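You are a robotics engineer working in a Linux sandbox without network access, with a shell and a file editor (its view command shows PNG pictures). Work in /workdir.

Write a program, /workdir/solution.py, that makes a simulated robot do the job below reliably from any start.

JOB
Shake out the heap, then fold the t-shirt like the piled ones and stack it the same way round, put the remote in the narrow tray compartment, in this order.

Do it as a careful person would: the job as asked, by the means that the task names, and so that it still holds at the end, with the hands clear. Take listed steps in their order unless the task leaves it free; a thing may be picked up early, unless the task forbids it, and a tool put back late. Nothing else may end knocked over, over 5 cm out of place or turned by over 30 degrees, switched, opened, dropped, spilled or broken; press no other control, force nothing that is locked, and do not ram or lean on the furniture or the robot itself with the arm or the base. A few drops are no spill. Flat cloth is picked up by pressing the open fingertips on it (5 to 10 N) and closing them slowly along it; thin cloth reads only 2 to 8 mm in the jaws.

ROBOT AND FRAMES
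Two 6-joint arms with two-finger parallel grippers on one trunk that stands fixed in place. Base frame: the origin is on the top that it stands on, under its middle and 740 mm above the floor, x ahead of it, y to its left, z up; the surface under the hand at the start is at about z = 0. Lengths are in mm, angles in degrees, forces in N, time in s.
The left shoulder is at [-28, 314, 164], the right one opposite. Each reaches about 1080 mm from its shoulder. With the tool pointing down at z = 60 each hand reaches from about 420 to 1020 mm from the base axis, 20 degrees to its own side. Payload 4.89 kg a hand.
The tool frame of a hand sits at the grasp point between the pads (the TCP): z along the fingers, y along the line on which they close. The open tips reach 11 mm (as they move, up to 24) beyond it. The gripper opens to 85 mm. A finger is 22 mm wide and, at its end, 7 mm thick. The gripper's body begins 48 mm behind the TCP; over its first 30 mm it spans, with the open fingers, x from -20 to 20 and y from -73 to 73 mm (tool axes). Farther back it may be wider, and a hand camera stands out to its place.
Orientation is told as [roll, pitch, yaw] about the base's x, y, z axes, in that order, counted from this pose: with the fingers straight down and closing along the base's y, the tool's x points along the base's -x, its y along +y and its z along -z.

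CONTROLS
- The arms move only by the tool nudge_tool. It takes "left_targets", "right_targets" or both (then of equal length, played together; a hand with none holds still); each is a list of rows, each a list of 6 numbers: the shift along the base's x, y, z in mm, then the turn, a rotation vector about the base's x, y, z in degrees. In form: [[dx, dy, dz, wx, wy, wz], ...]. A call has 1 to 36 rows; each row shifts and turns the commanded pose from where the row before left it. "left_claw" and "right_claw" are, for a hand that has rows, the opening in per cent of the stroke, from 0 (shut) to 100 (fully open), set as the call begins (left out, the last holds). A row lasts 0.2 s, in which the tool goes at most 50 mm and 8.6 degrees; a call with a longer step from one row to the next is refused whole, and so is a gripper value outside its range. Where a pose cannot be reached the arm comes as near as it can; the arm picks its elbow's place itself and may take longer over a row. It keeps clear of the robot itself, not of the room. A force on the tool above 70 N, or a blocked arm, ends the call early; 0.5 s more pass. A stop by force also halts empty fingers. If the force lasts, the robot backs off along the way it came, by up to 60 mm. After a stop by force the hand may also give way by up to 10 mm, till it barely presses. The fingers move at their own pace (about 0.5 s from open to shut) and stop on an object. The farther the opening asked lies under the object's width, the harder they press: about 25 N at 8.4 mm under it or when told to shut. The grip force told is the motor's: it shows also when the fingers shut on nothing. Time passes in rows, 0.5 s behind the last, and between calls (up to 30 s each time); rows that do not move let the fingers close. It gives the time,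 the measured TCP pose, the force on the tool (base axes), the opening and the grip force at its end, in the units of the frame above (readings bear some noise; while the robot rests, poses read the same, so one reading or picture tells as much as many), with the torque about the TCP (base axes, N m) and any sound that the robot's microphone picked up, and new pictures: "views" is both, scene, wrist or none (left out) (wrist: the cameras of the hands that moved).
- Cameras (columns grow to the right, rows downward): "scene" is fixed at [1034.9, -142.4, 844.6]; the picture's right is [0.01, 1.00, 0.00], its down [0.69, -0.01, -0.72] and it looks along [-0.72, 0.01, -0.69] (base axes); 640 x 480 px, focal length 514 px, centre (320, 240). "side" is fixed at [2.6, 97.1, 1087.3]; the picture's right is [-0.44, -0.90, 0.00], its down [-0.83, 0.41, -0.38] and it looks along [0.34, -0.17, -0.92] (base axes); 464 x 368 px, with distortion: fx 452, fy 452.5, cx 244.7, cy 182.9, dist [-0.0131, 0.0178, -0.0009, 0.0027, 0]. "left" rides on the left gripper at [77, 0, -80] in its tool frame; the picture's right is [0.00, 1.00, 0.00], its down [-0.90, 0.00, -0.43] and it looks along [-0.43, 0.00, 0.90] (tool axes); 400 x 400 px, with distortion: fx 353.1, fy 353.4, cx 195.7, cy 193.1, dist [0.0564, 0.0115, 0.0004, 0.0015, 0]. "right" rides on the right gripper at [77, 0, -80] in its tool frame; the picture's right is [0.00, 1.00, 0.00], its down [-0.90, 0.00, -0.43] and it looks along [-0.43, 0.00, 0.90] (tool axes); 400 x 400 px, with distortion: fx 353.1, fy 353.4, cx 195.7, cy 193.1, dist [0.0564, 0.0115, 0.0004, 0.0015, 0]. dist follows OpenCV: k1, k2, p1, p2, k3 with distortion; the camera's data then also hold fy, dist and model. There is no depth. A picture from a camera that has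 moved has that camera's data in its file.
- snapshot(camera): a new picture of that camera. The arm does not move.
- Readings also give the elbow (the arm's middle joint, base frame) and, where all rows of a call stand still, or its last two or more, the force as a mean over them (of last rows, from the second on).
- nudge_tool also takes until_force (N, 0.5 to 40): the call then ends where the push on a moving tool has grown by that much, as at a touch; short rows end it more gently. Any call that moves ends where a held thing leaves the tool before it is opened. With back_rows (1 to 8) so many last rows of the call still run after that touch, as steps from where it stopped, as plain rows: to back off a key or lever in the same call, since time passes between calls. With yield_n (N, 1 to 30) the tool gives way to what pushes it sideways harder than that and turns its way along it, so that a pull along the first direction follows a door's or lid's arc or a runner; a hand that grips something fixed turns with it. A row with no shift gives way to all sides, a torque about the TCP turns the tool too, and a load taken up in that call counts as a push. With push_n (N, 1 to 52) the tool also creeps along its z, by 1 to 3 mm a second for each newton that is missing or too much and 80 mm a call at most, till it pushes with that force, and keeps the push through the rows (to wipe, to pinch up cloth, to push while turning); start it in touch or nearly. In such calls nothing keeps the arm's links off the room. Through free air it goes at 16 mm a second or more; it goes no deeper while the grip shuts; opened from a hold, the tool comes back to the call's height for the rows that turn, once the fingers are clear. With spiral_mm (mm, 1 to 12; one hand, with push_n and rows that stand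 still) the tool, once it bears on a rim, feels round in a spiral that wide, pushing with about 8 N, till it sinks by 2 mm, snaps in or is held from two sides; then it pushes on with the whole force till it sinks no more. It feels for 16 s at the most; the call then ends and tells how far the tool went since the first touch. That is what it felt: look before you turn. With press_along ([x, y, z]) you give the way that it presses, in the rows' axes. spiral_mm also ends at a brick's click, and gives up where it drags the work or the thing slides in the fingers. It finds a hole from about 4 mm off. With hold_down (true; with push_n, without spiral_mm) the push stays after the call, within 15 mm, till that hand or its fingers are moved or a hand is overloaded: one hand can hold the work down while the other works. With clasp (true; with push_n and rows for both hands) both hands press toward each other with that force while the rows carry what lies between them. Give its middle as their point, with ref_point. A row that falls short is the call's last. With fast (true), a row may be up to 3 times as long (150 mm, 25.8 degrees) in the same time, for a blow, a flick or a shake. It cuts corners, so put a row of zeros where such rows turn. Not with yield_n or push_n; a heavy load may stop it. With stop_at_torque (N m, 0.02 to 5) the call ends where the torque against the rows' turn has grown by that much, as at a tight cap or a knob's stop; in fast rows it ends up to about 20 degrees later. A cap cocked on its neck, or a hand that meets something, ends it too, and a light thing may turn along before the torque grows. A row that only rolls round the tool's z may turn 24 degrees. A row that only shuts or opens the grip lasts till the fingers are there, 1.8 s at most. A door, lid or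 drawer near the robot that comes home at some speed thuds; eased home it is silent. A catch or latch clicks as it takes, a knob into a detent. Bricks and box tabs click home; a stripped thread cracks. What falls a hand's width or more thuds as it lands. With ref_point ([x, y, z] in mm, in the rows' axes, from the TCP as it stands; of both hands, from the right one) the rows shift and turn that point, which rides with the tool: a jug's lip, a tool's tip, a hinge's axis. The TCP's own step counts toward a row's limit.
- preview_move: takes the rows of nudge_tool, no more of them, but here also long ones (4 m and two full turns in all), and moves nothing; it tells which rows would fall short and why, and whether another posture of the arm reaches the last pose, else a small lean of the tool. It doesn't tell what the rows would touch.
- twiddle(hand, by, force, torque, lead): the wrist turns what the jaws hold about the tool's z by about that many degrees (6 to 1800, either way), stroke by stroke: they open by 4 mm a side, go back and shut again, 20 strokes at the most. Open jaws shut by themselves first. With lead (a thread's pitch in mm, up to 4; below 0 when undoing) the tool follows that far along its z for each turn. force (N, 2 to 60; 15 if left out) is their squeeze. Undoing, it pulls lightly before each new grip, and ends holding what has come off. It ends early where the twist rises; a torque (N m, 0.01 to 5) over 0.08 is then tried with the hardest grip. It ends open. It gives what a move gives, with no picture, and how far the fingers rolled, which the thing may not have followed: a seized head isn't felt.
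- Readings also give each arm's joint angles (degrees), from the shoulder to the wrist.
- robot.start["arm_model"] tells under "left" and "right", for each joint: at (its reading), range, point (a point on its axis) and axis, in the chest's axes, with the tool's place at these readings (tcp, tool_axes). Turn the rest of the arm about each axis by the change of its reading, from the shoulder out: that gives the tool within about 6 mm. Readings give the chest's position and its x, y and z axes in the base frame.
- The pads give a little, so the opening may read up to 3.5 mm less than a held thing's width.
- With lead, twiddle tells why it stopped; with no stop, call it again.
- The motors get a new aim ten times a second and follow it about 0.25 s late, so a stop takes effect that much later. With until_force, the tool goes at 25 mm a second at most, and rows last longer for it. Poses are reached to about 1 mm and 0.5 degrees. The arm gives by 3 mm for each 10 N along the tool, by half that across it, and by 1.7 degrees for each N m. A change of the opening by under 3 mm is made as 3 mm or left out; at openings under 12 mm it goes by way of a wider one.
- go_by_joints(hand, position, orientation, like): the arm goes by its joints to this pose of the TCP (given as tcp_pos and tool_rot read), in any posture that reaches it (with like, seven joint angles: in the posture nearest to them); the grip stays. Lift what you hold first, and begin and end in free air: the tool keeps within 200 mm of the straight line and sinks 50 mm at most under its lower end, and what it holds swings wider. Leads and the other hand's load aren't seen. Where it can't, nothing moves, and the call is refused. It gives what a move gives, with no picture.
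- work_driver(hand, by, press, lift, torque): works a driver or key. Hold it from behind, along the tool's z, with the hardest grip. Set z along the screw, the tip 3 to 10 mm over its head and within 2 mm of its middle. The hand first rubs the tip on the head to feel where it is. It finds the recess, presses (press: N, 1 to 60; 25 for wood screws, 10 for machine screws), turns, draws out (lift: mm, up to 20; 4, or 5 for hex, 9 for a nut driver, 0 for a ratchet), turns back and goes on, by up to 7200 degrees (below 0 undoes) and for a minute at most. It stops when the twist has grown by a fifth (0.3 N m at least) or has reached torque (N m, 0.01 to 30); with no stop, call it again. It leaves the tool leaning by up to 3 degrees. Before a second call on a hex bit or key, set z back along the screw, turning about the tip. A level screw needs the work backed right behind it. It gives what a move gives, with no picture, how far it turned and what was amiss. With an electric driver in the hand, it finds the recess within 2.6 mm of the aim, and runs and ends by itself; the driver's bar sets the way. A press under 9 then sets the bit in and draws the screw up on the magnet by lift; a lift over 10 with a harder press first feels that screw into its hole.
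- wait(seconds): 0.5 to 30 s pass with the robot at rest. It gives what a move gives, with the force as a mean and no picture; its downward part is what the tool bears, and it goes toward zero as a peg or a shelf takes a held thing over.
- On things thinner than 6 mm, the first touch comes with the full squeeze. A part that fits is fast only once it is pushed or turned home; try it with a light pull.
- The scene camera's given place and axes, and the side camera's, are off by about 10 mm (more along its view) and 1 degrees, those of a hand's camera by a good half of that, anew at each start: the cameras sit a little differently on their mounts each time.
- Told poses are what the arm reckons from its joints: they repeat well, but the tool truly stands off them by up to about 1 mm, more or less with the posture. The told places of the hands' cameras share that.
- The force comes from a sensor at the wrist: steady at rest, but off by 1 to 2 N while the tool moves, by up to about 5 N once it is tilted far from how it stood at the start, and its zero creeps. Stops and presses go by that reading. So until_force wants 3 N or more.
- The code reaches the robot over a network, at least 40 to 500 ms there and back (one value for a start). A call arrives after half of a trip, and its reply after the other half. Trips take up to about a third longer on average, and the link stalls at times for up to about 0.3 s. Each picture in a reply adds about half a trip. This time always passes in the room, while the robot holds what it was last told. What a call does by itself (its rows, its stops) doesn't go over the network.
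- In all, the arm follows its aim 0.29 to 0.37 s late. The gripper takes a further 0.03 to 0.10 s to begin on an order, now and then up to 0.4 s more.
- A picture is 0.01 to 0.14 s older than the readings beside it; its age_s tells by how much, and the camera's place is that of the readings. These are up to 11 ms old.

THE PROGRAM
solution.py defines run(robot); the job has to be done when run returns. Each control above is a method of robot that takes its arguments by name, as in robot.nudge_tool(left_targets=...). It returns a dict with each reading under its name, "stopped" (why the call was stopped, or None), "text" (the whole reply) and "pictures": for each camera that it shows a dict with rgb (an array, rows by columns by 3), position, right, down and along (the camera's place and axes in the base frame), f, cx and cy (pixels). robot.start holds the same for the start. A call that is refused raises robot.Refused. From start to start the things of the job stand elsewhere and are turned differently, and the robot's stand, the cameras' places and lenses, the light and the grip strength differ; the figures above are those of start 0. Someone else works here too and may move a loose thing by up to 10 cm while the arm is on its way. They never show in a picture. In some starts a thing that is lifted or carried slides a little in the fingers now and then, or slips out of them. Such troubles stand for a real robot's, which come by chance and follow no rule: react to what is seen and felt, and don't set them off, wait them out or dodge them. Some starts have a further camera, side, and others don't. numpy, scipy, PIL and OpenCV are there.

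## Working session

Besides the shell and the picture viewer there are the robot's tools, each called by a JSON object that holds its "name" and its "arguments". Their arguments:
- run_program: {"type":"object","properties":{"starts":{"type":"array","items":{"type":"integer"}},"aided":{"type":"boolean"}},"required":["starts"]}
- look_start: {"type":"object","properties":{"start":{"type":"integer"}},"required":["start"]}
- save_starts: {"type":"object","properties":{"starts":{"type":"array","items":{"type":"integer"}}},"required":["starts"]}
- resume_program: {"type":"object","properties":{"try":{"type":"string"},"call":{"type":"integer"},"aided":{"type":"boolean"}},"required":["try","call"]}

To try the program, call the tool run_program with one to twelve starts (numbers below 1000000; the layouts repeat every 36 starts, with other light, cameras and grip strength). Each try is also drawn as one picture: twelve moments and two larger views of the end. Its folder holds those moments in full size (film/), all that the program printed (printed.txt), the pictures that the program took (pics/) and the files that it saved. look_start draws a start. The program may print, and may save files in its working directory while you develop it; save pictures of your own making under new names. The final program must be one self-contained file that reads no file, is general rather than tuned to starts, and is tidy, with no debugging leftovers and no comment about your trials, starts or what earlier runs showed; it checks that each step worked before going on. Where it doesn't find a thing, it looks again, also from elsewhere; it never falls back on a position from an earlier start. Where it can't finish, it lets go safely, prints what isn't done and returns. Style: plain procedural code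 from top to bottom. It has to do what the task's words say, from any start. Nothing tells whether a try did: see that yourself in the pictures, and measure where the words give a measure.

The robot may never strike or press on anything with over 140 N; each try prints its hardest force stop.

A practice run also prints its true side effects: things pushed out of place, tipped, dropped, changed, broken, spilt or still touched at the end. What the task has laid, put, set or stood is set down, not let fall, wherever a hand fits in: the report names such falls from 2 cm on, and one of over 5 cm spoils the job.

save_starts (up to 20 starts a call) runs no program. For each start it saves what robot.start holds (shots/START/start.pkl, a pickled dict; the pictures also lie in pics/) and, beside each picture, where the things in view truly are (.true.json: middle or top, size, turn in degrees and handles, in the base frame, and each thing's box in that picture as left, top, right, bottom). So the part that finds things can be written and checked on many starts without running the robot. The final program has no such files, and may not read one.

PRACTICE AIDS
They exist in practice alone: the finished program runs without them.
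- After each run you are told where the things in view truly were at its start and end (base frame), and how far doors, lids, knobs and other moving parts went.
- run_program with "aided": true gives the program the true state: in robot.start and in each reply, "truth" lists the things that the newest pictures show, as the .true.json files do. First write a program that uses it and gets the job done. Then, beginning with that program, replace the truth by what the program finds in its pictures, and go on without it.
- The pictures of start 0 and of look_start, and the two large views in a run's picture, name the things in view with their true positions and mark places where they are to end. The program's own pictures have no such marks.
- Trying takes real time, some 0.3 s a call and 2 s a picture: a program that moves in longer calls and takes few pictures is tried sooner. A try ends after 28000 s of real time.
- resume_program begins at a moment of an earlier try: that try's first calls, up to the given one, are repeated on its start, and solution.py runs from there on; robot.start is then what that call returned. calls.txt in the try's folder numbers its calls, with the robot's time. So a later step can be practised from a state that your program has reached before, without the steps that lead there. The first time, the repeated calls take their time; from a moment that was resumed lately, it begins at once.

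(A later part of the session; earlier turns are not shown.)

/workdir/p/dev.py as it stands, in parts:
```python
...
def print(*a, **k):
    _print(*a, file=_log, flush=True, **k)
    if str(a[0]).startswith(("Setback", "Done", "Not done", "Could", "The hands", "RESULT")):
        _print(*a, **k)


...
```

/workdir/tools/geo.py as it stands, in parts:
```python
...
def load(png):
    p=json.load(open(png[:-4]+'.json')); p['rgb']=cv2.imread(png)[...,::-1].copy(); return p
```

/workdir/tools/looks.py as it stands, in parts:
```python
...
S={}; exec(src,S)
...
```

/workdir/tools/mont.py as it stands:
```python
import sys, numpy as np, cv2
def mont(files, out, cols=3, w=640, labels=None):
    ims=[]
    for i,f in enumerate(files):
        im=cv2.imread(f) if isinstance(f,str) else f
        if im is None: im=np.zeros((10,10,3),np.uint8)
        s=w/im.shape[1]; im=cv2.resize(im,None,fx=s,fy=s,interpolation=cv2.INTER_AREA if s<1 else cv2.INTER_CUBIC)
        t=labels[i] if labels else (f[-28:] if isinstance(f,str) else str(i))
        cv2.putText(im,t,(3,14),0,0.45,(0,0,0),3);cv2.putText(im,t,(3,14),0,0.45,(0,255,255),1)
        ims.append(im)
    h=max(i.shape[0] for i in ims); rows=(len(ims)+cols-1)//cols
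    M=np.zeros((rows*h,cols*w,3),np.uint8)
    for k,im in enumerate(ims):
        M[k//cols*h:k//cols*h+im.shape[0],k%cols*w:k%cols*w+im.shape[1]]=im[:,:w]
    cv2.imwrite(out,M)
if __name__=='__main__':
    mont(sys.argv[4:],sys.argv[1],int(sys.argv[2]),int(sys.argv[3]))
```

```bash
cd /workdir && cat tools/exp.py tools/stk.py tools/mock.py; ls runs | tail -40; cat runs/018_start14/log.txt | tail -20; cat runs/018_start14/printed.txt | tail -40
```

```text
# exp.py experiment.py pkl... : solution.py = parts + dev + saved states + experiment
import sys, pickle, glob, re, os, numpy as np
src=''.join(open(f).read() for f in sorted(glob.glob('/workdir/p/[1-8]0_*.py')))+open('/workdir/p/dev.py').read()
st={}
for f in sys.argv[2:]:
    d=pickle.load(open(f,'rb')); k=int(f[-6:-4])
    t=d.get('t') or float(re.search(r'LOOK %d +c=\d+ t=(\d+)'%k,open(os.path.dirname(f)+'/printed.txt').read()).group(1))
    s={k:v for k,v in d['state'].items() if k not in ('hem','looks','trays')}; s['name']=f.split('runs/')[-1]
    st[t]=s; print(f,'call',d['call'],'t',t)
src+='\nfrom numpy import array\n_STATES = '+repr(st)+'''
def _restore(robot):
    t = min(_STATES, key=lambda t: abs(t - robot.start["t"]))
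    state['failed holds'] = []
    state.update(_STATES[t], robot=_count(robot), reading=robot.start)
    print("RESULT resumed", state["name"], robot.start["t"], _time.strftime("%H:%M:%S"))
'''+open(sys.argv[1]).read()
open('/workdir/solution.py','w').write(src)
import sys,glob,cv2,pickle; sys.path.insert(0,'/workdir/tools')
from looks import rect, mont
ims=[];lab=[]
for r in sys.argv[1:]:
    fs=sorted(glob.glob(r+'/pics/*scene.png'))[-3:]
    ims+=[cv2.imread(f)[200:400,410:610] for f in fs]; lab+=[r[5:]]*4
    d=pickle.load(open(sorted(glob.glob(r+'/tray*.pkl'))[-1],'rb')); d['truth']=[t for t in d['truth'] if 'own_corners' in t][:1]; c=d['state']['tray']
    ims.append(rect(d,60,c[0]-180,c[0]+140,c[1]-160,c[1]+160,0.7))
mont(ims,'/workdir/viz/a.png',4,440,lab)
"""Mock run: kinematic robot + pictures composed from saved views."""
import sys,os,time; sys.path.insert(0,'/workdir/tools')
import dry, geo, numpy as np, cv2
from scipy.spatial.transform import Rotation
G=dry.G
def sample(p,P):
    uv=np.nan_to_num(geo.project(p,P),nan=-9).astype(np.float32)
    return cv2.remap(p['rgb'],uv[...,0],uv[...,1],cv2.INTER_LINEAR)
R='/workdir/runs/'
TR=geo.load(R+'003_start0/pics/001_left.png'); RE=geo.load(R+'012_start0/pics/103_right.png')
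class Mock(dry.Robot):
    def __init__(s,start,states):
        s.states=[__import__('pickle').load(open(R+f,'rb'))['picture'] for f in states]; s.k=0; s.rem=np.array([0.,0,0]); s.mount={'left':np.array([3,-4,2,.4,-.3,.5]),'right':np.array([-4,3,-3,-.5,.4,.3])}; s.grip=None
        super().__init__(start,lim=20)
    def render(s,h):
        _,_,p,Rt=G['arm_chain'](h,s.q[h])
        ax=Rt@np.array([[0,1,0],[-0.9026,0,-0.4305],[-0.4305,0,0.9026]]).T; pos=p+Rt@[77,0,-80]
        pic=dict(position=pos,right=ax[:,0],down=ax[:,1],along=ax[:,2],f=353.,fy=353.,cx=200.,cy=200.,dist=np.zeros(5))
        m=s.mount[h]; pos=pos+ax@m[:3]; ax=ax@Rotation.from_rotvec(m[3:],degrees=True).as_matrix()
        c,r=np.meshgrid(np.arange(400),np.arange(400)); d=np.dstack([(c-200)/353,(r-200)/353,np.ones((400,400))])@ax.T
        at=lambda z: pos+d*((z-pos[2])/d[...,2:])
        im=np.zeros((400,400,3),np.uint8)+np.uint8([175,148,118]); im[at(0)[...,0]>550]=60
        P=at(24); t=sample(TR,P); k=(abs(P[...,0]-339)<190)&(abs(P[...,1]-265)<135); im[k]=t[k]
        teal=lambda t:(t[...,1].astype(float)-t[...,0])/(t[...,1].astype(float)+t[...,0]+20)>.1
        def fill(k):
            cs=cv2.findContours(k.astype(np.uint8),0,1)[0]
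            return cv2.drawContours(np.zeros((400,400),np.uint8),[max(cs,key=cv2.contourArea)],-1,1,-1)>0 if cs else k
        t=sample(TR,at(46)); k=fill(teal(t)); im[k]=t[k]
        P=at(12.5); P0=P.copy(); a=np.radians(-s.rem[2]); c0=np.array([447,-530.])
        P0[...,:2]=(P[...,:2]-c0-s.rem[:2])@np.array([[np.cos(a),np.sin(a)],[-np.sin(a),np.cos(a)]])+c0
        t=sample(RE,P0); k=fill(t[...,2]<.45*t[...,0]); im[k]=t[k]
        if s.k<len(s.states):
            P=at(4); t=sample(s.states[s.k],P); k=fill(teal(t)&(P[...,1]<120)&(t[...,2]<1.3*t[...,1])); im[k]=t[k]
        pic['rgb']=im; return pic
    def nudge_tool(s,**a):
        r=super().nudge_tool(**a); p=np.array(r['right_tcp_pos'])
        if a.get('right_claw')==0 and np.linalg.norm(p[:2]-[447,-530]-s.rem[:2])<15 and p[2]<45: s.grip=(p,r['right_tool_rot'][2],s.rem.copy())
        elif a.get('right_claw'): s.grip=None
        if s.grip: r['right_opening']=39.; s.rem=s.grip[2]+np.r_[(p-s.grip[0])[:2],r['right_tool_rot'][2]-s.grip[1]]
        r['pictures']={h:s.render(h) for h in('left','right') if a.get('views') and a.get(h+'_targets')}
        return r
if __name__=='__main__':
    os.makedirs('/tmp/mock',exist_ok=True); os.chdir('/tmp/mock')
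    M={}; exec(compile(open('/workdir/solution.py').read(),'solution','exec'),M)
    r=Mock(int(sys.argv[1]),['013_start%s.pkl'%f for f in sys.argv[2:] or ['0/look01','0/look03','0/look05','2/look06','2/look06','2/look07','2/look08','2/look09']])
    inner=M['release']
    def rel(*a,**k): inner(*a,**k); r.k+=1
    M['release']=rel
    M['run'](r)
004_start0
004_start1
004_start3
004_start4
005_start0
006_start0
007_start0
008_start0
009_start0
010_start0
011_start0
012_start0
013_start0
013_start1
013_start10
013_start11
013_start2
013_start3
013_start4
013_start5
013_start6
013_start7
013_start8
013_start9
014_start7
015_start2
016_start12
016_start13
016_start14
016_start15
016_start16
016_start17
016_start18
016_start19
016_start20
016_start21
016_start22
016_start23
017_start14
018_start14
RESULT resumed 016_start14/look08.pkl 312.1 14:03:46
  LOOK 1         c=2 t=315 w=5 | l [450, 470, 281, -20, 0, 0] F=[0, 0, 0] o=85.2 g=0 | r [451, -165, 458, 0, 25, 0] F=[0, 1, 1] o=85.2 g=0 | 
      own [[551, -187, 6], [512, -126, 16], [507, -99, 12], [452, -146, 28]] neck [555, -158, 2] open 0.27 top 44.0
      area 38600 print 0
      BUNDLE [ 146.9 -162.3    0.5] size [228, 184] [[98, 90], [89, 81]] neck [[408, 1]]
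  pinch True     c=6 t=326 w=65 | l [354, -95, 10, -89, 0, 12] F=[2, -2, 8] o=7.5 g=28 | r [363, -218, 13, 91, 0, -24] F=[-1, 2, 7] o=6.8 g=31 | 
  down           c=9 t=336 w=171 | l [402, 328, 62, -92, 52, 9] F=[0, 2, 0] o=6.8 g=25 | r [406, 201, 62, 88, 51, -26] F=[1, 4, 3] o=5.5 g=28 | 
      own [[245, 211, 47], [266, 338, 51], [257, 339, 49], [298, 271, 56]] neck [201, 262, 41] corners [[412, 171, 64], [418, 356, 72], [208, 355, 51], [211, 174, 40]] top 81.0
  out            c=12 t=340 w=202 | l [438, 327, 70, -92, 52, 9] F=[0, 3, -1] o=24.0 g=0 | r [442, 199, 69, 88, 51, -26] F=[2, 2, 0] o=23.5 g=0 | 
      own [[245, 211, 47], [266, 338, 50], [256, 339, 49], [298, 271, 56]] neck [201, 261, 40] corners [[419, 173, 65], [426, 352, 64], [208, 355, 49], [211, 174, 38]] top 84.0
  release        c=12 t=340 w=202 | l [438, 327, 70, -92, 52, 9] F=[0, 3, -1] o=24.0 g=0 | r [442, 199, 69, 88, 51, -26] F=[2, 2, 0] o=23.5 g=0 | 
  clear          c=15 t=344 w=208 | l [447, 327, 130, -92, 46, 11] F=[0, 2, -1] o=24.0 g=0 | r [452, 199, 130, 88, 39, -23] F=[1, 2, 0] o=23.5 g=0 | 
      own [[245, 211, 47], [266, 338, 50], [256, 339, 49], [298, 271, 56]] neck [201, 261, 40] corners [[419, 173, 65], [426, 352, 64], [208, 355, 49], [211, 174, 38]] top 84.0
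   TRAY c=17 pile [310.8 267.6   1.1] [248. 218.] print [326. 248.] tray [353.  261.6  -2.9] comp [487.8 254.7  -2.9]
      true [('narrow', [490.0, 256.0, 4.0], 87.0)] [([326.0, 267.0, 61.0], [[419.0, 173.0, 65.0], [426.0, 352.0, 64.0], [208.0, 355.0, 49.0], [211.0, 174.0, 38.0]], [201.0, 261.0, 40.0])]
RESULT 14:07:21
RESULT resumed 016_start14/look08.pkl 312.1 14:03:46
RESULT 14:07:21
```

```bash
cd /workdir && python3 tools/stk.py runs/017_start14 runs/018_start14 && cat runs/016_start14/log.txt | grep -E "TRAY|true" | head; ls runs/018_start14 runs/018_start14/film
```

```text
   TRAY c=34 pile [321.8 264.6  -1.7] [225. 186.] print [362. 263.] tray [353.8 261.6  -2.7] comp [488.6 255.2  -2.7]
      true [('narrow', [490.0, 256.0, 4.0], 87.0)] []
   TRAY c=117 pile [321.5 266.2  -1.2] [225. 184.] print [362. 263.] tray [353.4 261.5  -2.7] comp [488.3 255.   -2.7]
      true [('narrow', [490.0, 256.0, 4.0], 87.0)] []
   TRAY c=129 pile [312. 264.   0.] [248. 228.] print [331. 240.] tray [354.1 261.9  -2.5] comp [489.  256.   -2.5]
      true [('narrow', [490.0, 256.0, 4.0], 87.0)] [([327.0, 262.0, 58.0], [[422.0, 177.0, 68.0], [414.0, 356.0, 56.0], [202.0, 334.0, 51.0], [226.0, 155.0, 36.0]], [204.0, 239.0, 45.0])]
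runs/018_start14:
calls.txt
film
film.png
log.txt
look01.pkl
pics
printed.txt
solution.py
tray01.pkl

runs/018_start14/film:
00_311s.png
01_311s.png
02_331s.png
03_331s.png
04_336s.png
05_336s.png
06_340s.png
07_340s.png
08_344s.png
09_344s.png
10_350s.png
11_350s.png
```

View /workdir/viz/a.png

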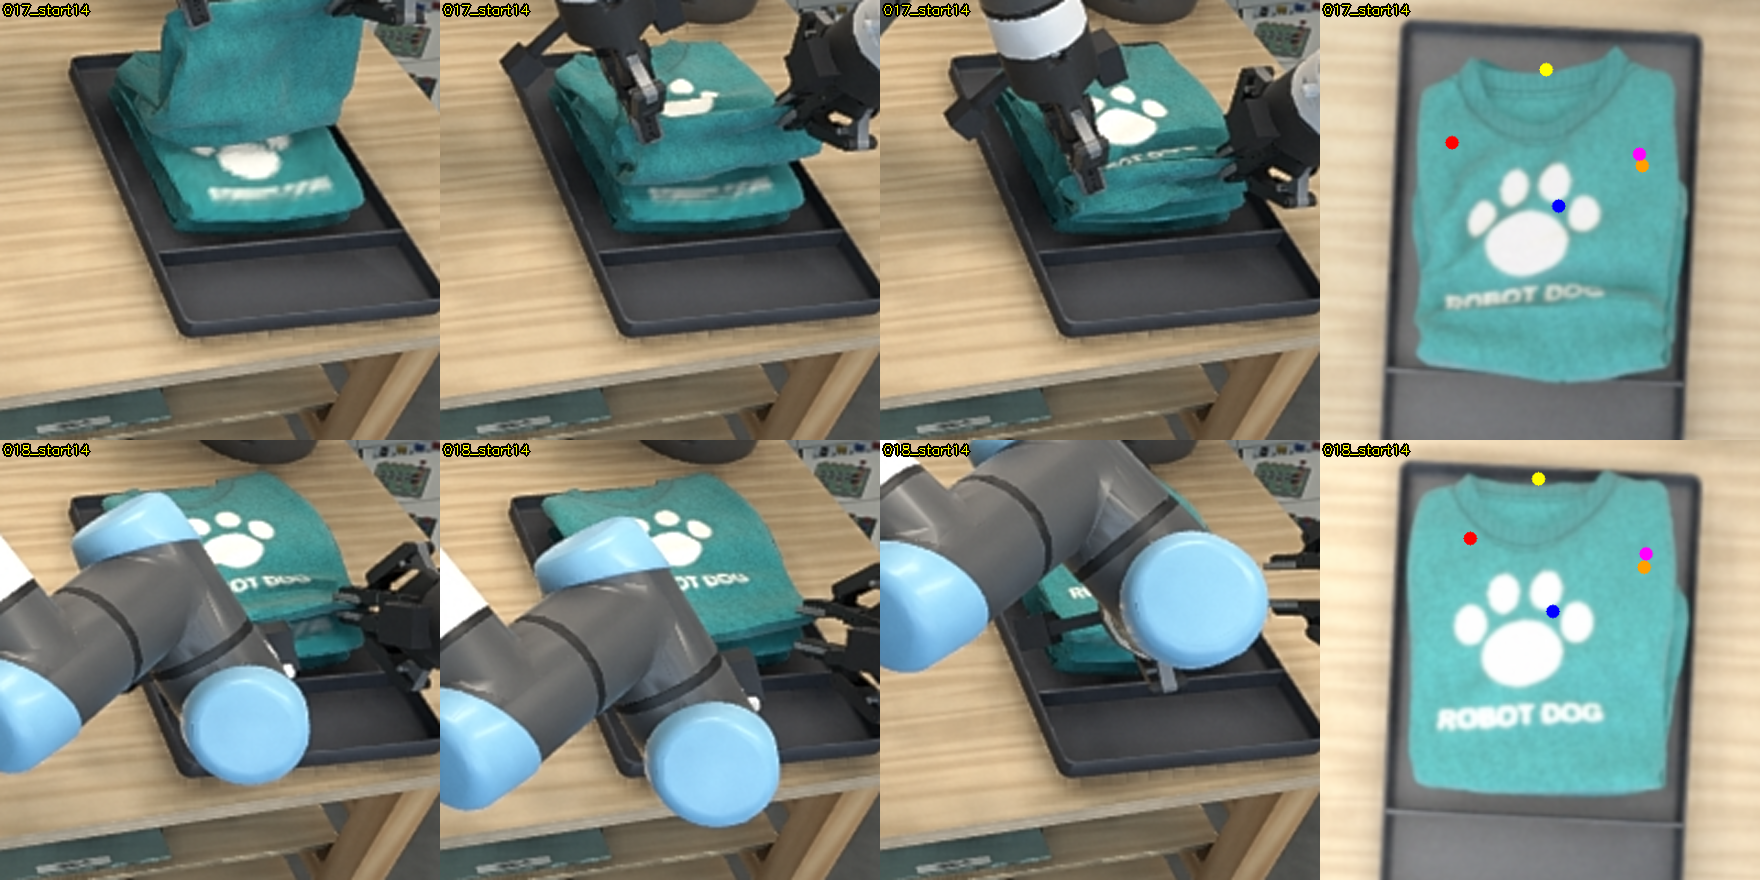

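```bash
cd /workdir && python3 - <<'E'
import json,glob,pickle
f=sorted(glob.glob('shots/*/pics/*scene*.true.json')+glob.glob('shots/*/*scene*.true.json'))[0]
print(f); d=json.load(open(f))
for t in (d if isinstance(d,list) else d.get('things')): print(t)
d=pickle.load(open('runs/018_start14/tray01.pkl','rb'))
for t in d['truth']: print(t)
E
ls shots | tr '\n' ' '; cat tools/looks.py tools/trays.py
```

```text
shots/0/pics/000_scene.true.json
{'name': 'teal t-shirt', 'centre': [351.0, -204.0, 32.0], 'corners': [[455.0, -206.0, 11.0], [301.0, -90.0, 12.0], [242.0, -184.0, 5.0], [424.0, -301.0, 4.0]], 'top_z': 108.0, 'own_corners': [[436.0, -189.0, 2.0], [359.0, -208.0, 1.0], [303.0, -106.0, 1.0], [408.0, -278.0, 1.0]], 'lies_open': 0.2, 'neck': [261.0, -177.0, 2.0], 'box': [246, 249, 351, 340]}
{'name': 'remote', 'centre': [447.0, -530.0, 13.0], 'size': [110.0, 40.0, 25.0], 'yaw': 69.0, 'tilt': 0, 'foot_top_z': [0.0, 25.0], 'box': [96, 320, 156, 355]}
{'name': 'narrow tray compartment', 'top': [474.0, 258.0, 4.0], 'size': [220.0, 70.0], 'yaw': 87.0}
{'name': 'folded t-shirt', 'centre': [305.0, 270.0, 35.0], 'size': [189.0, 229.0, 21.0], 'yaw': 88.0, 'tilt': 0, 'foot_top_z': [25.0, 46.0], 'box': [473, 232, 581, 312]}
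{'name': 'show tray', 'centre': [339.0, 265.0, 12.0], 'size': [235.0, 350.0, 24.0], 'yaw': 87.0, 'tilt': 0, 'foot_top_z': [0.0, 24.0], 'box': [454, 225, 612, 365]}
{'name': 'folded t-shirt', 'centre': [298.0, 271.0, 14.0], 'size': [189.0, 229.0, 21.0], 'yaw': 86.0, 'tilt': 0, 'foot_top_z': [2.0, 26.0], 'box': [470, 241, 573, 317]}
{'name': 'teal t-shirt', 'centre': [326.0, 267.0, 61.0], 'corners': [[419.0, 173.0, 65.0], [426.0, 352.0, 64.0], [208.0, 355.0, 49.0], [211.0, 174.0, 38.0]], 'top_z': 84.0, 'own_corners': [[245.0, 211.0, 47.0], [266.0, 338.0, 50.0], [256.0, 339.0, 49.0], [298.0, 271.0, 56.0]], 'lies_open': 0.3, 'neck': [201.0, 261.0, 40.0]}
{'name': 'remote', 'centre': [440.0, -481.0, 13.0], 'size': [110.0, 40.0, 25.0], 'yaw': 119.0, 'tilt': 0, 'foot_top_z': [0.0, 25.0]}
{'name': 'narrow tray compartment', 'top': [490.0, 256.0, 4.0], 'size': [220.0, 70.0], 'yaw': 87.0}
0 1 10 11 12 13 14 15 16 17 18 19 2 20 21 22 23 24 25 26 27 28 29 3 30 31 32 33 34 35 4 5 6 7 8 9 # looks.py out w run_dirs... : one row of rectified looks per run
import sys, pickle, glob, numpy as np, cv2
sys.path.insert(0,'/workdir/tools')
from mont import mont
src=''.join(open(f).read() for f in sorted(glob.glob('/workdir/p/[1-8]0_*.py')))
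S={}; exec(src,S)
def rect(d,z=4,x0=60,x1=620,y0=-520,y1=160,s=1.0):
    S['state'].update(d['state'])
    g=np.stack(np.meshgrid(np.arange(x0,x1,s),np.arange(y0,y1,s),indexing='ij'),-1)
    im=np.nan_to_num(S['colours_at'](d['picture'],g,z))
    im=(255*(np.clip(im,0,255)/255)**0.75).astype(np.uint8)[...,::-1].copy()
    P=lambda p:(int((p[1]-y0)/s),int((p[0]-x0)/s))
    for t in d['truth'][:1]:
        if 'own_corners' in t:
            for i,c in enumerate(t['own_corners']): cv2.circle(im,P(c),7,[(0,0,255),(0,160,255),(255,0,255),(255,0,0)][i],-1)
            cv2.circle(im,P(t['neck']),7,(0,255,255),-1)
    return im
if __name__=='__main__':
    out,w,cols=sys.argv[1],int(sys.argv[2]),int(sys.argv[3])
    ims=[];lab=[]
    for r in sys.argv[4:]:
        fs=sorted(glob.glob(r+'/look*.pkl')) if not r.endswith('.pkl') else [r]
        for f in fs:
            ims.append(rect(pickle.load(open(f,'rb'))));lab.append(f.split('runs/')[-1].replace('_start','s').replace('/look',' L').replace('.pkl',''))
        if not r.endswith('.pkl'):
            while len(ims)%cols: ims.append(np.zeros_like(ims[0]));lab.append('')
    mont(ims,out,cols,w,lab)
import sys, pickle, glob, numpy as np, cv2
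sys.path.insert(0,'/workdir/tools')
from looks import *
ims=[];lab=[]
for f in sys.argv[4:]:
    d=pickle.load(open(f,'rb')); d['truth']=[t for t in d['truth'] if 'own_corners' in t and t['centre'][1]>100][:1]
    c=d['state']['tray']
    ims.append(rect(d,60,c[0]-210,c[0]+210,c[1]-160,c[1]+160,0.7)); lab.append(f.split('runs/')[-1].replace('_start','s').replace('.pkl',''))
mont(ims,sys.argv[1],int(sys.argv[3]),int(sys.argv[2]),lab)
```

```bash
cd /workdir && for s in 12 14 16 17 18 20 21; do echo == $s; grep -E "SEAMS|CREASES|BUNDLE|TRAY" runs/016_start$s/log.txt | tail -9 | cut -c1-170; done
```

```text
== 12
   TRAY c=34 pile [292.1 298.5  -9.8] [227. 186.] print [333. 289.] tray [323.9 289.  -11.8] comp [456.1 261.4 -11.8]
      SEAMS [ 1.664e+02 -1.807e+02  1.000e-01] misfit 5.5 hem [[1, 147], [-2, -137]] sleeves [216, 196] neck [[404, -4]]
      CREASES [ 167.  -160.7   -1.6] [[88, 92]] end -19 neck [[402, -2]]
      CREASES [ 159.9 -174.7   -0.9] [[87, 90], [86, 90]] end -7 neck [[405, -5]]
   TRAY c=150 pile [292.4 297.4 -10.1] [227. 187.] print [333. 289.] tray [324.3 288.6 -11.6] comp [456.6 261.4 -11.6]
      BUNDLE [ 156.9 -181.4    0.4] size [234, 183] [[92, 94], [84, 85]] neck [[406, -2]]
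   TRAY c=162 pile [289.  307.5  -9. ] [249. 213.] print [304. 290.] tray [324.5 288.6 -12. ] comp [456.5 260.6 -12. ]
== 14
   TRAY c=34 pile [321.8 264.6  -1.7] [225. 186.] print [362. 263.] tray [353.8 261.6  -2.7] comp [488.6 255.2  -2.7]
      SEAMS [ 166.4 -176.1    0.9] misfit 7.2 hem [[4, 150], [-7, -134]] sleeves [195, 235] neck [[402, 1]]
      CREASES [ 164.1 -156.9   -0.5] [[86, 90]] end -19 neck [[405, 0]]
      CREASES [ 159.  -180.1    3.3] [[95, 96], [78, 79]] end -13 neck [[409, 4]]
   TRAY c=117 pile [321.5 266.2  -1.2] [225. 184.] print [362. 263.] tray [353.4 261.5  -2.7] comp [488.3 255.   -2.7]
      BUNDLE [ 147.3 -164.7    0.7] size [230, 186] [[100, 92], [87, 79]] neck [[408, 2]]
   TRAY c=129 pile [312. 264.   0.] [248. 228.] print [331. 240.] tray [354.1 261.9  -2.5] comp [489.  256.   -2.5]
== 16
   TRAY c=34 pile [304.6 252.9 -10.2] [226. 187.] print [345. 246.] tray [335.7 245.3 -10.7] comp [468.4 220.2 -10.7]
      SEAMS [ 166.1 -178.5    2. ] misfit 9.1 hem [[4, 152], [-5, -143]] sleeves [198, 237] neck [[402, 4]]
      CREASES [ 1.646e+02 -1.526e+02  1.000e-01] [[83, 87]] end -14 neck [[403, 2]]
      CREASES [ 158.  -178.2    2. ] [[89, 91], [81, 83]] end -9 neck [[409, 5]]
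   TRAY c=114 pile [304.  254.   -9.5] [227. 187.] print [345. 246.] tray [335.1 245.8 -11. ] comp [467.6 220.1 -11. ]
      BUNDLE [ 149.9 -173.2    2.3] size [235, 180] [[89, 85], [88, 85]] neck [[408, 2]]
   TRAY c=126 pile [293.8 249.1  -9.3] [246. 207.] print [308. 236.] tray [335.7 245.2 -10.8] comp [468.3 219.9 -10.8]
== 17
   TRAY c=34 pile [297.1 228.7  10.6] [226. 186.] print [337. 235.] tray [329.  232.6   9.6] comp [462.1 255.2   9.6]
      SEAMS [ 167.7 -172.6   -0.7] misfit 4.5 hem [[2, 140], [-4, -142]] sleeves [205, 238] neck [[401, 3]]
      CREASES [ 166.7 -149.4   -2.2] [[85, 89]] end -14 neck [[403, -2]]
      CREASES [ 160.3 -171.2   -0. ] [[92, 91], [74, 74]] end -14 neck [[407, 2]]
   TRAY c=115 pile [297.  229.6  10.6] [226. 186.] print [337. 235.] tray [329.  232.5   9.6] comp [462.1 255.1   9.6]
      BUNDLE [ 160.3 -161.1   -1. ] size [228, 177] [[93, 85], [83, 76]] neck [[406, 0]]
   TRAY c=127 pile [294.3 237.3  11.3] [257. 214.] print [316. 213.] tray [327.9 232.8   9.3] comp [461.1 254.6   9.3]
== 18
   TRAY c=185 pile [280.5 221.  -11.9] [253. 218.] print [290. 222.] tray [325.  213.6 -13.4] comp [456.3 182.3 -13.4]
   TRAY c=193 pile [280.7 221.2 -11.6] [252. 217.] print [290. 222.] tray [325.  213.1 -13.1] comp [456.4 182.4 -13.1]
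   TRAY c=201 pile [280.7 221.2 -11.6] [252. 217.] print [290. 222.] tray [325.  213.1 -13.1] comp [456.5 182.4 -13.1]
   TRAY c=209 pile [280.7 221.3 -11.8] [252. 218.] print [291. 222.] tray [325.2 214.1 -13.3] comp [456.6 183.1 -13.3]
   TRAY c=217 pile [280.5 221.3 -11.6] [253. 217.] print [290. 222.] tray [325.  214.1 -13.1] comp [456.5 183.5 -13.1]
   TRAY c=225 pile [280.6 221.1 -11.8] [252. 217.] print [290. 222.] tray [325.1 213.9 -13.3] comp [456.5 182.9 -13.3]
   TRAY c=233 pile [280.3 221.3 -11.6] [252. 217.] print [290. 222.] tray [324.8 214.1 -13.1] comp [456.3 183.5 -13.1]
   TRAY c=241 pile [281.1 221.1 -12. ] [252. 218.] print [290. 223.] tray [325.6 213.7 -13.5] comp [456.9 182.2 -13.5]
   TRAY c=249 pile [280.3 221.  -11.8] [253. 218.] print [290. 223.] tray [324.7 213.7 -13.3] comp [456.  182.6 -13.3]
== 20
   TRAY c=34 pile [317.4 244.5  -4.1] [224. 185.] print [358. 241.] tray [349.2 240.2  -5.1] comp [483.7 228.2  -5.1]
      SEAMS [ 166.6 -183.8    0.8] misfit 7.2 hem [[4, 150], [-2, -139]] sleeves [237, 243] neck [[401, 4]]
      CREASES [ 164.4 -157.7   -1.5] [[78, 82]] end -18 neck [[403, 2]]
      CREASES [ 1.611e+02 -1.739e+02  1.000e-01] [[80, 84], [92, 97]] end -17 neck [[404, 1]]
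   TRAY c=117 pile [317.6 244.3  -4.4] [224. 185.] print [358. 241.] tray [349.3 239.8  -5.4] comp [483.7 227.1  -5.4]
      BUNDLE [ 152.3 -184.3    3.1] size [222, 186] [[81, 81], [102, 102]] neck [[405, -2]]
   TRAY c=129 pile [320.9 239.7  -5.1] [235. 218.] print [345. 237.] tray [349.1 240.2  -5.1] comp [483.5 228.3  -5.1]
== 21
   TRAY c=182 pile [325.6 257.1   2.8] [257. 227.] print [349. 235.] tray [361.3 243.8  -0.7] comp [496.3 242.1  -0.7]
   TRAY c=190 pile [325.7 257.4   3.1] [257. 227.] print [349. 236.] tray [361.5 243.4  -0.4] comp [ 4.965e+02  2.425e+02 -4.000e-01]
   TRAY c=198 pile [325. 255.   0.] [258. 226.] print [350. 235.] tray [361.  243.   -0.5] comp [496.  241.8  -0.5]
   TRAY c=206 pile [325.6 257.1   2.8] [257. 227.] print [350. 235.] tray [ 3.614e+02  2.439e+02 -2.000e-01] comp [ 4.964e+02  2.433e+02 -2.000e-01]
   TRAY c=214 pile [325. 255.   0.] [258. 226.] print [350. 235.] tray [361.  243.   -0.5] comp [496.  241.8  -0.5]
   TRAY c=222 pile [325. 255.   0.] [258. 226.] print [349. 235.] tray [361.  243.   -0.5] comp [496.  241.8  -0.5]
   TRAY c=230 pile [325.8 257.3   3.1] [257. 227.] print [350. 235.] tray [361.6 243.3  -0.4] comp [ 4.966e+02  2.425e+02 -4.000e-01]
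   TRAY c=238 pile [325.6 257.1   2.8] [257. 227.] print [349. 235.] tray [ 3.614e+02  2.439e+02 -2.000e-01] comp [ 4.964e+02  2.433e+02 -2.000e-01]
   TRAY c=246 pile [325. 255.   0.] [258. 226.] print [350. 235.] tray [361.  243.   -0.5] comp [496.  241.8  -0.5]
```

View /workdir/runs/018_start14/film.png

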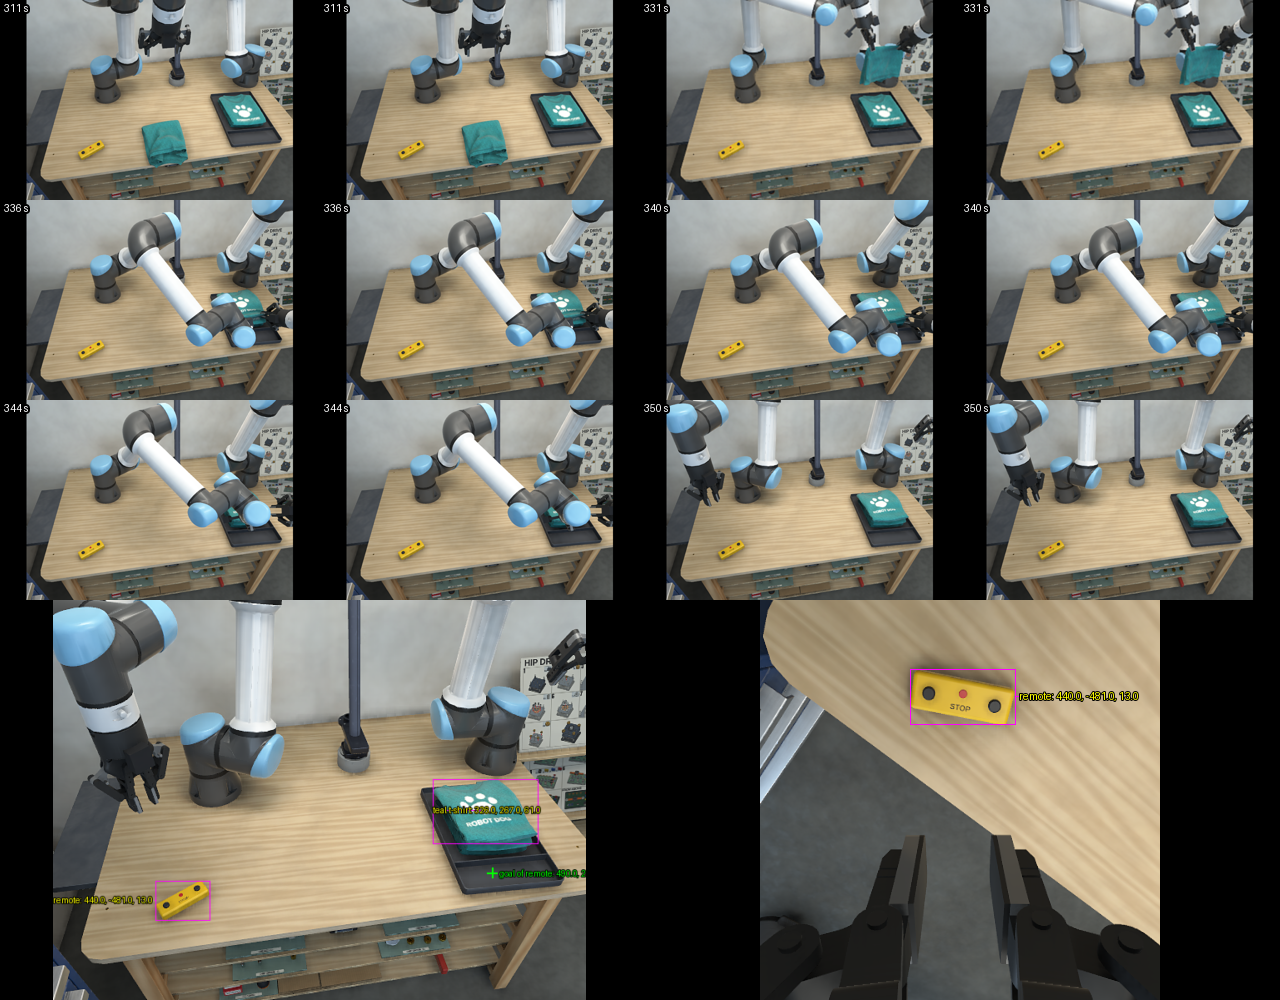

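```bash
cd /workdir && cat > tools/stackm.py <<'E'
import sys,glob,pickle,numpy as np,cv2; sys.path.insert(0,'/workdir/tools')
from looks import S
np.set_printoptions(suppress=True)
for r in sys.argv[1:]:
    fs=sorted(glob.glob(r+'/tray*.pkl')); ds=[pickle.load(open(f,'rb')) for f in fs]
    on=[i for i,d in enumerate(ds) if any('own_corners' in t and t['centre'][1]>120 and t['centre'][2]>45 for t in d['truth'])]
    if not on: continue
    d=ds[on[0]]; st=S['state']; st.update(d['state']); pile=st['pile']; size=st['pile size']
    t=[t for t in d['truth'] if 'own_corners' in t][0]
    print(r,'pile',np.round(pile),np.round(size),'true corners',np.round(S['local'](np.array(t['corners'])[:,:2],pile)).tolist(),'neck',np.round(S['local'](np.array(t['neck'][:2]),pile)),'top',t['top_z'])
    for z in (50,60):
        for patch,white,whole in S['cloth_patches'](d['picture'],z)[:1]:
            uv=S['local'](S['GRID'][patch],pile); w=S['local'](S['GRID'][white],pile)
            print('   z',z,'min',np.round(uv.min(0)),'max',np.round(uv.max(0)),'over',np.round(np.r_[-uv.min(0)-size/2,uv.max(0)-size/2]),'print area',white.sum()*4,'mean',np.round(w.mean(0)),'ext',np.round(w.min(0)),np.round(w.max(0)))
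    if on[0]>0:
        d=ds[on[0]-1]
        for patch,white,whole in S['cloth_patches'](d['picture'],46)[:1]:
            w=S['local'](S['GRID'][white],pile); print('   before: print area',white.sum()*4,'mean',np.round(w.mean(0)),'ext',np.round(w.min(0)),np.round(w.max(0)))
E
python3 tools/stackm.py runs/016_start* runs/017_start14 runs/018_start14
```

```text
runs/016_start12 pile [292. 297. -10.] [227. 187.] true corners [[106.0, 78.0], [-102.0, 104.0], [-95.0, -86.0], [109.0, -83.0]] neck [-102.    2.] top 84.0
   z 50 min [-125.  -94.] max [119. 112.] over [11.  1.  6. 18.] print area 5512 mean [ 7. -3.] ext [-47. -67.] [62. 56.]
   z 60 min [-120.  -92.] max [119. 110.] over [ 7. -1.  5. 16.] print area 5300 mean [ 8. -2.] ext [-45. -65.] [62. 56.]
   before: print area 5884 mean [40. -2.] ext [-18. -59.] [93. 56.]
runs/016_start14 pile [322. 266.  -1.] [225. 184.] true corners [[102.0, -87.0], [91.0, 92.0], [-121.0, 65.0], [-93.0, -113.0]] neck [-117.  -30.] top 80.0
   z 50 min [-128. -114.] max [113. 107.] over [15. 22.  1. 15.] print area 5364 mean [  4. -26.] ext [-51. -81.] [64. 35.]
   z 60 min [-124. -112.] max [113. 105.] over [11. 20.  1. 13.] print area 5164 mean [  6. -26.] ext [-49. -81.] [64. 35.]
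   before: print area 6044 mean [39. -3.] ext [-18. -58.] [92. 54.]
runs/016_start16 pile [304. 254.  -9.] [227. 187.] true corners [[101.0, 83.0], [-118.0, 79.0], [-106.0, -96.0], [98.0, -86.0]] neck [-117.   -9.] top 83.0
   z 50 min [-126. -107.] max [113.  95.] over [13. 13. -1.  1.] print area 5472 mean [  1. -16.] ext [-55. -76.] [57. 41.]
   z 60 min [-123. -105.] max [112.  93.] over [10. 12. -1. -0.] print area 5312 mean [  3. -15.] ext [-53. -74.] [58. 41.]
   before: print area 5484 mean [39. -2.] ext [-18. -58.] [92. 55.]
runs/016_start17 pile [297. 230.  11.] [226. 186.] true corners [[107.0, -84.0], [106.0, 80.0], [-101.0, 75.0], [-103.0, -89.0]] neck [-107.  -10.] top 87.0
   z 50 min [-124.  -97.] max [126. 111.] over [11.  4. 13. 18.] print area 5376 mean [  7. -20.] ext [-46. -76.] [66. 35.]
   z 60 min [-120.  -95.] max [125. 109.] over [ 7.  2. 12. 15.] print area 5144 mean [  9. -19.] ext [-42. -74.] [66. 35.]
   before: print area 5448 mean [38. -2.] ext [-18. -58.] [91. 55.]
runs/016_start18 pile [294. 223. -12.] [228. 187.] true corners [[98.0, 95.0], [-115.0, 83.0], [-109.0, -106.0], [100.0, -94.0]] neck [-125.  -15.] top 84.0
   z 50 min [-131. -110.] max [113. 101.] over [17. 17. -1.  8.] print area 6120 mean [-4. -2.] ext [-63. -61.] [52. 61.]
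   z 60 min [-127. -108.] max [113. 100.] over [13. 14. -1.  7.] print area 5864 mean [-2. -1.] ext [-60. -60.] [52. 61.]
   before: print area 6040 mean [39. -2.] ext [-17. -59.] [93. 56.]
runs/016_start20 pile [318. 244.  -4.] [224. 185.] true corners [[106.0, 90.0], [-92.0, 91.0], [-80.0, -99.0], [109.0, -90.0]] neck [-95.   4.] top 84.0
   z 50 min [-108. -109.] max [120. 102.] over [-4. 17.  8. 10.] print area 5808 mean [24. -4.] ext [-31. -63.] [75. 59.]
   z 60 min [-104. -107.] max [119. 100.] over [-8. 15.  7.  8.] print area 5576 mean [25. -4.] ext [-29. -63.] [75. 57.]
   before: print area 6376 mean [39. -1.] ext [-19. -56.] [93. 58.]
runs/016_start21 pile [329. 246.   1.] [224. 185.] true corners [[107.0, -91.0], [104.0, 87.0], [-105.0, 90.0], [-95.0, -91.0]] neck [-106.  -15.] top 92.0
   z 50 min [-126. -101.] max [125. 119.] over [14.  8. 13. 26.] print area 5392 mean [ 15. -14.] ext [-37. -67.] [74. 53.]
   z 60 min [-122.  -99.] max [124. 117.] over [10.  6. 12. 24.] print area 5180 mean [ 16. -14.] ext [-35. -65.] [74. 51.]
   before: print area 5984 mean [39. -3.] ext [-17. -60.] [93. 55.]
runs/017_start14 pile [322. 266.  -1.] [225. 184.] true corners [[117.0, -84.0], [116.0, 85.0], [-96.0, 85.0], [-80.0, -91.0]] neck [-96.  -2.] top 90.0
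   z 50 min [-119. -100.] max [131. 106.] over [ 6.  8. 18. 14.] print area 4408 mean [ 19. -13.] ext [-30. -73.] [76. 38.]
   z 60 min [-115.  -98.] max [131. 104.] over [ 2.  6. 18. 12.] print area 4284 mean [ 21. -13.] ext [-28. -71.] [76. 39.]
runs/018_start14 pile [322. 266.  -1.] [225. 184.] true corners [[99.0, -91.0], [103.0, 88.0], [-115.0, 86.0], [-108.0, -95.0]] neck [-120.   -8.] top 84.0
   z 50 min [-129. -106.] max [111. 106.] over [16. 14. -2. 14.] print area 5652 mean [  4. -18.] ext [-54. -79.] [62. 41.]
   z 60 min [-125. -104.] max [111. 104.] over [12. 12. -2. 12.] print area 5412 mean [  5. -19.] ext [-52. -77.] [62. 41.]
```

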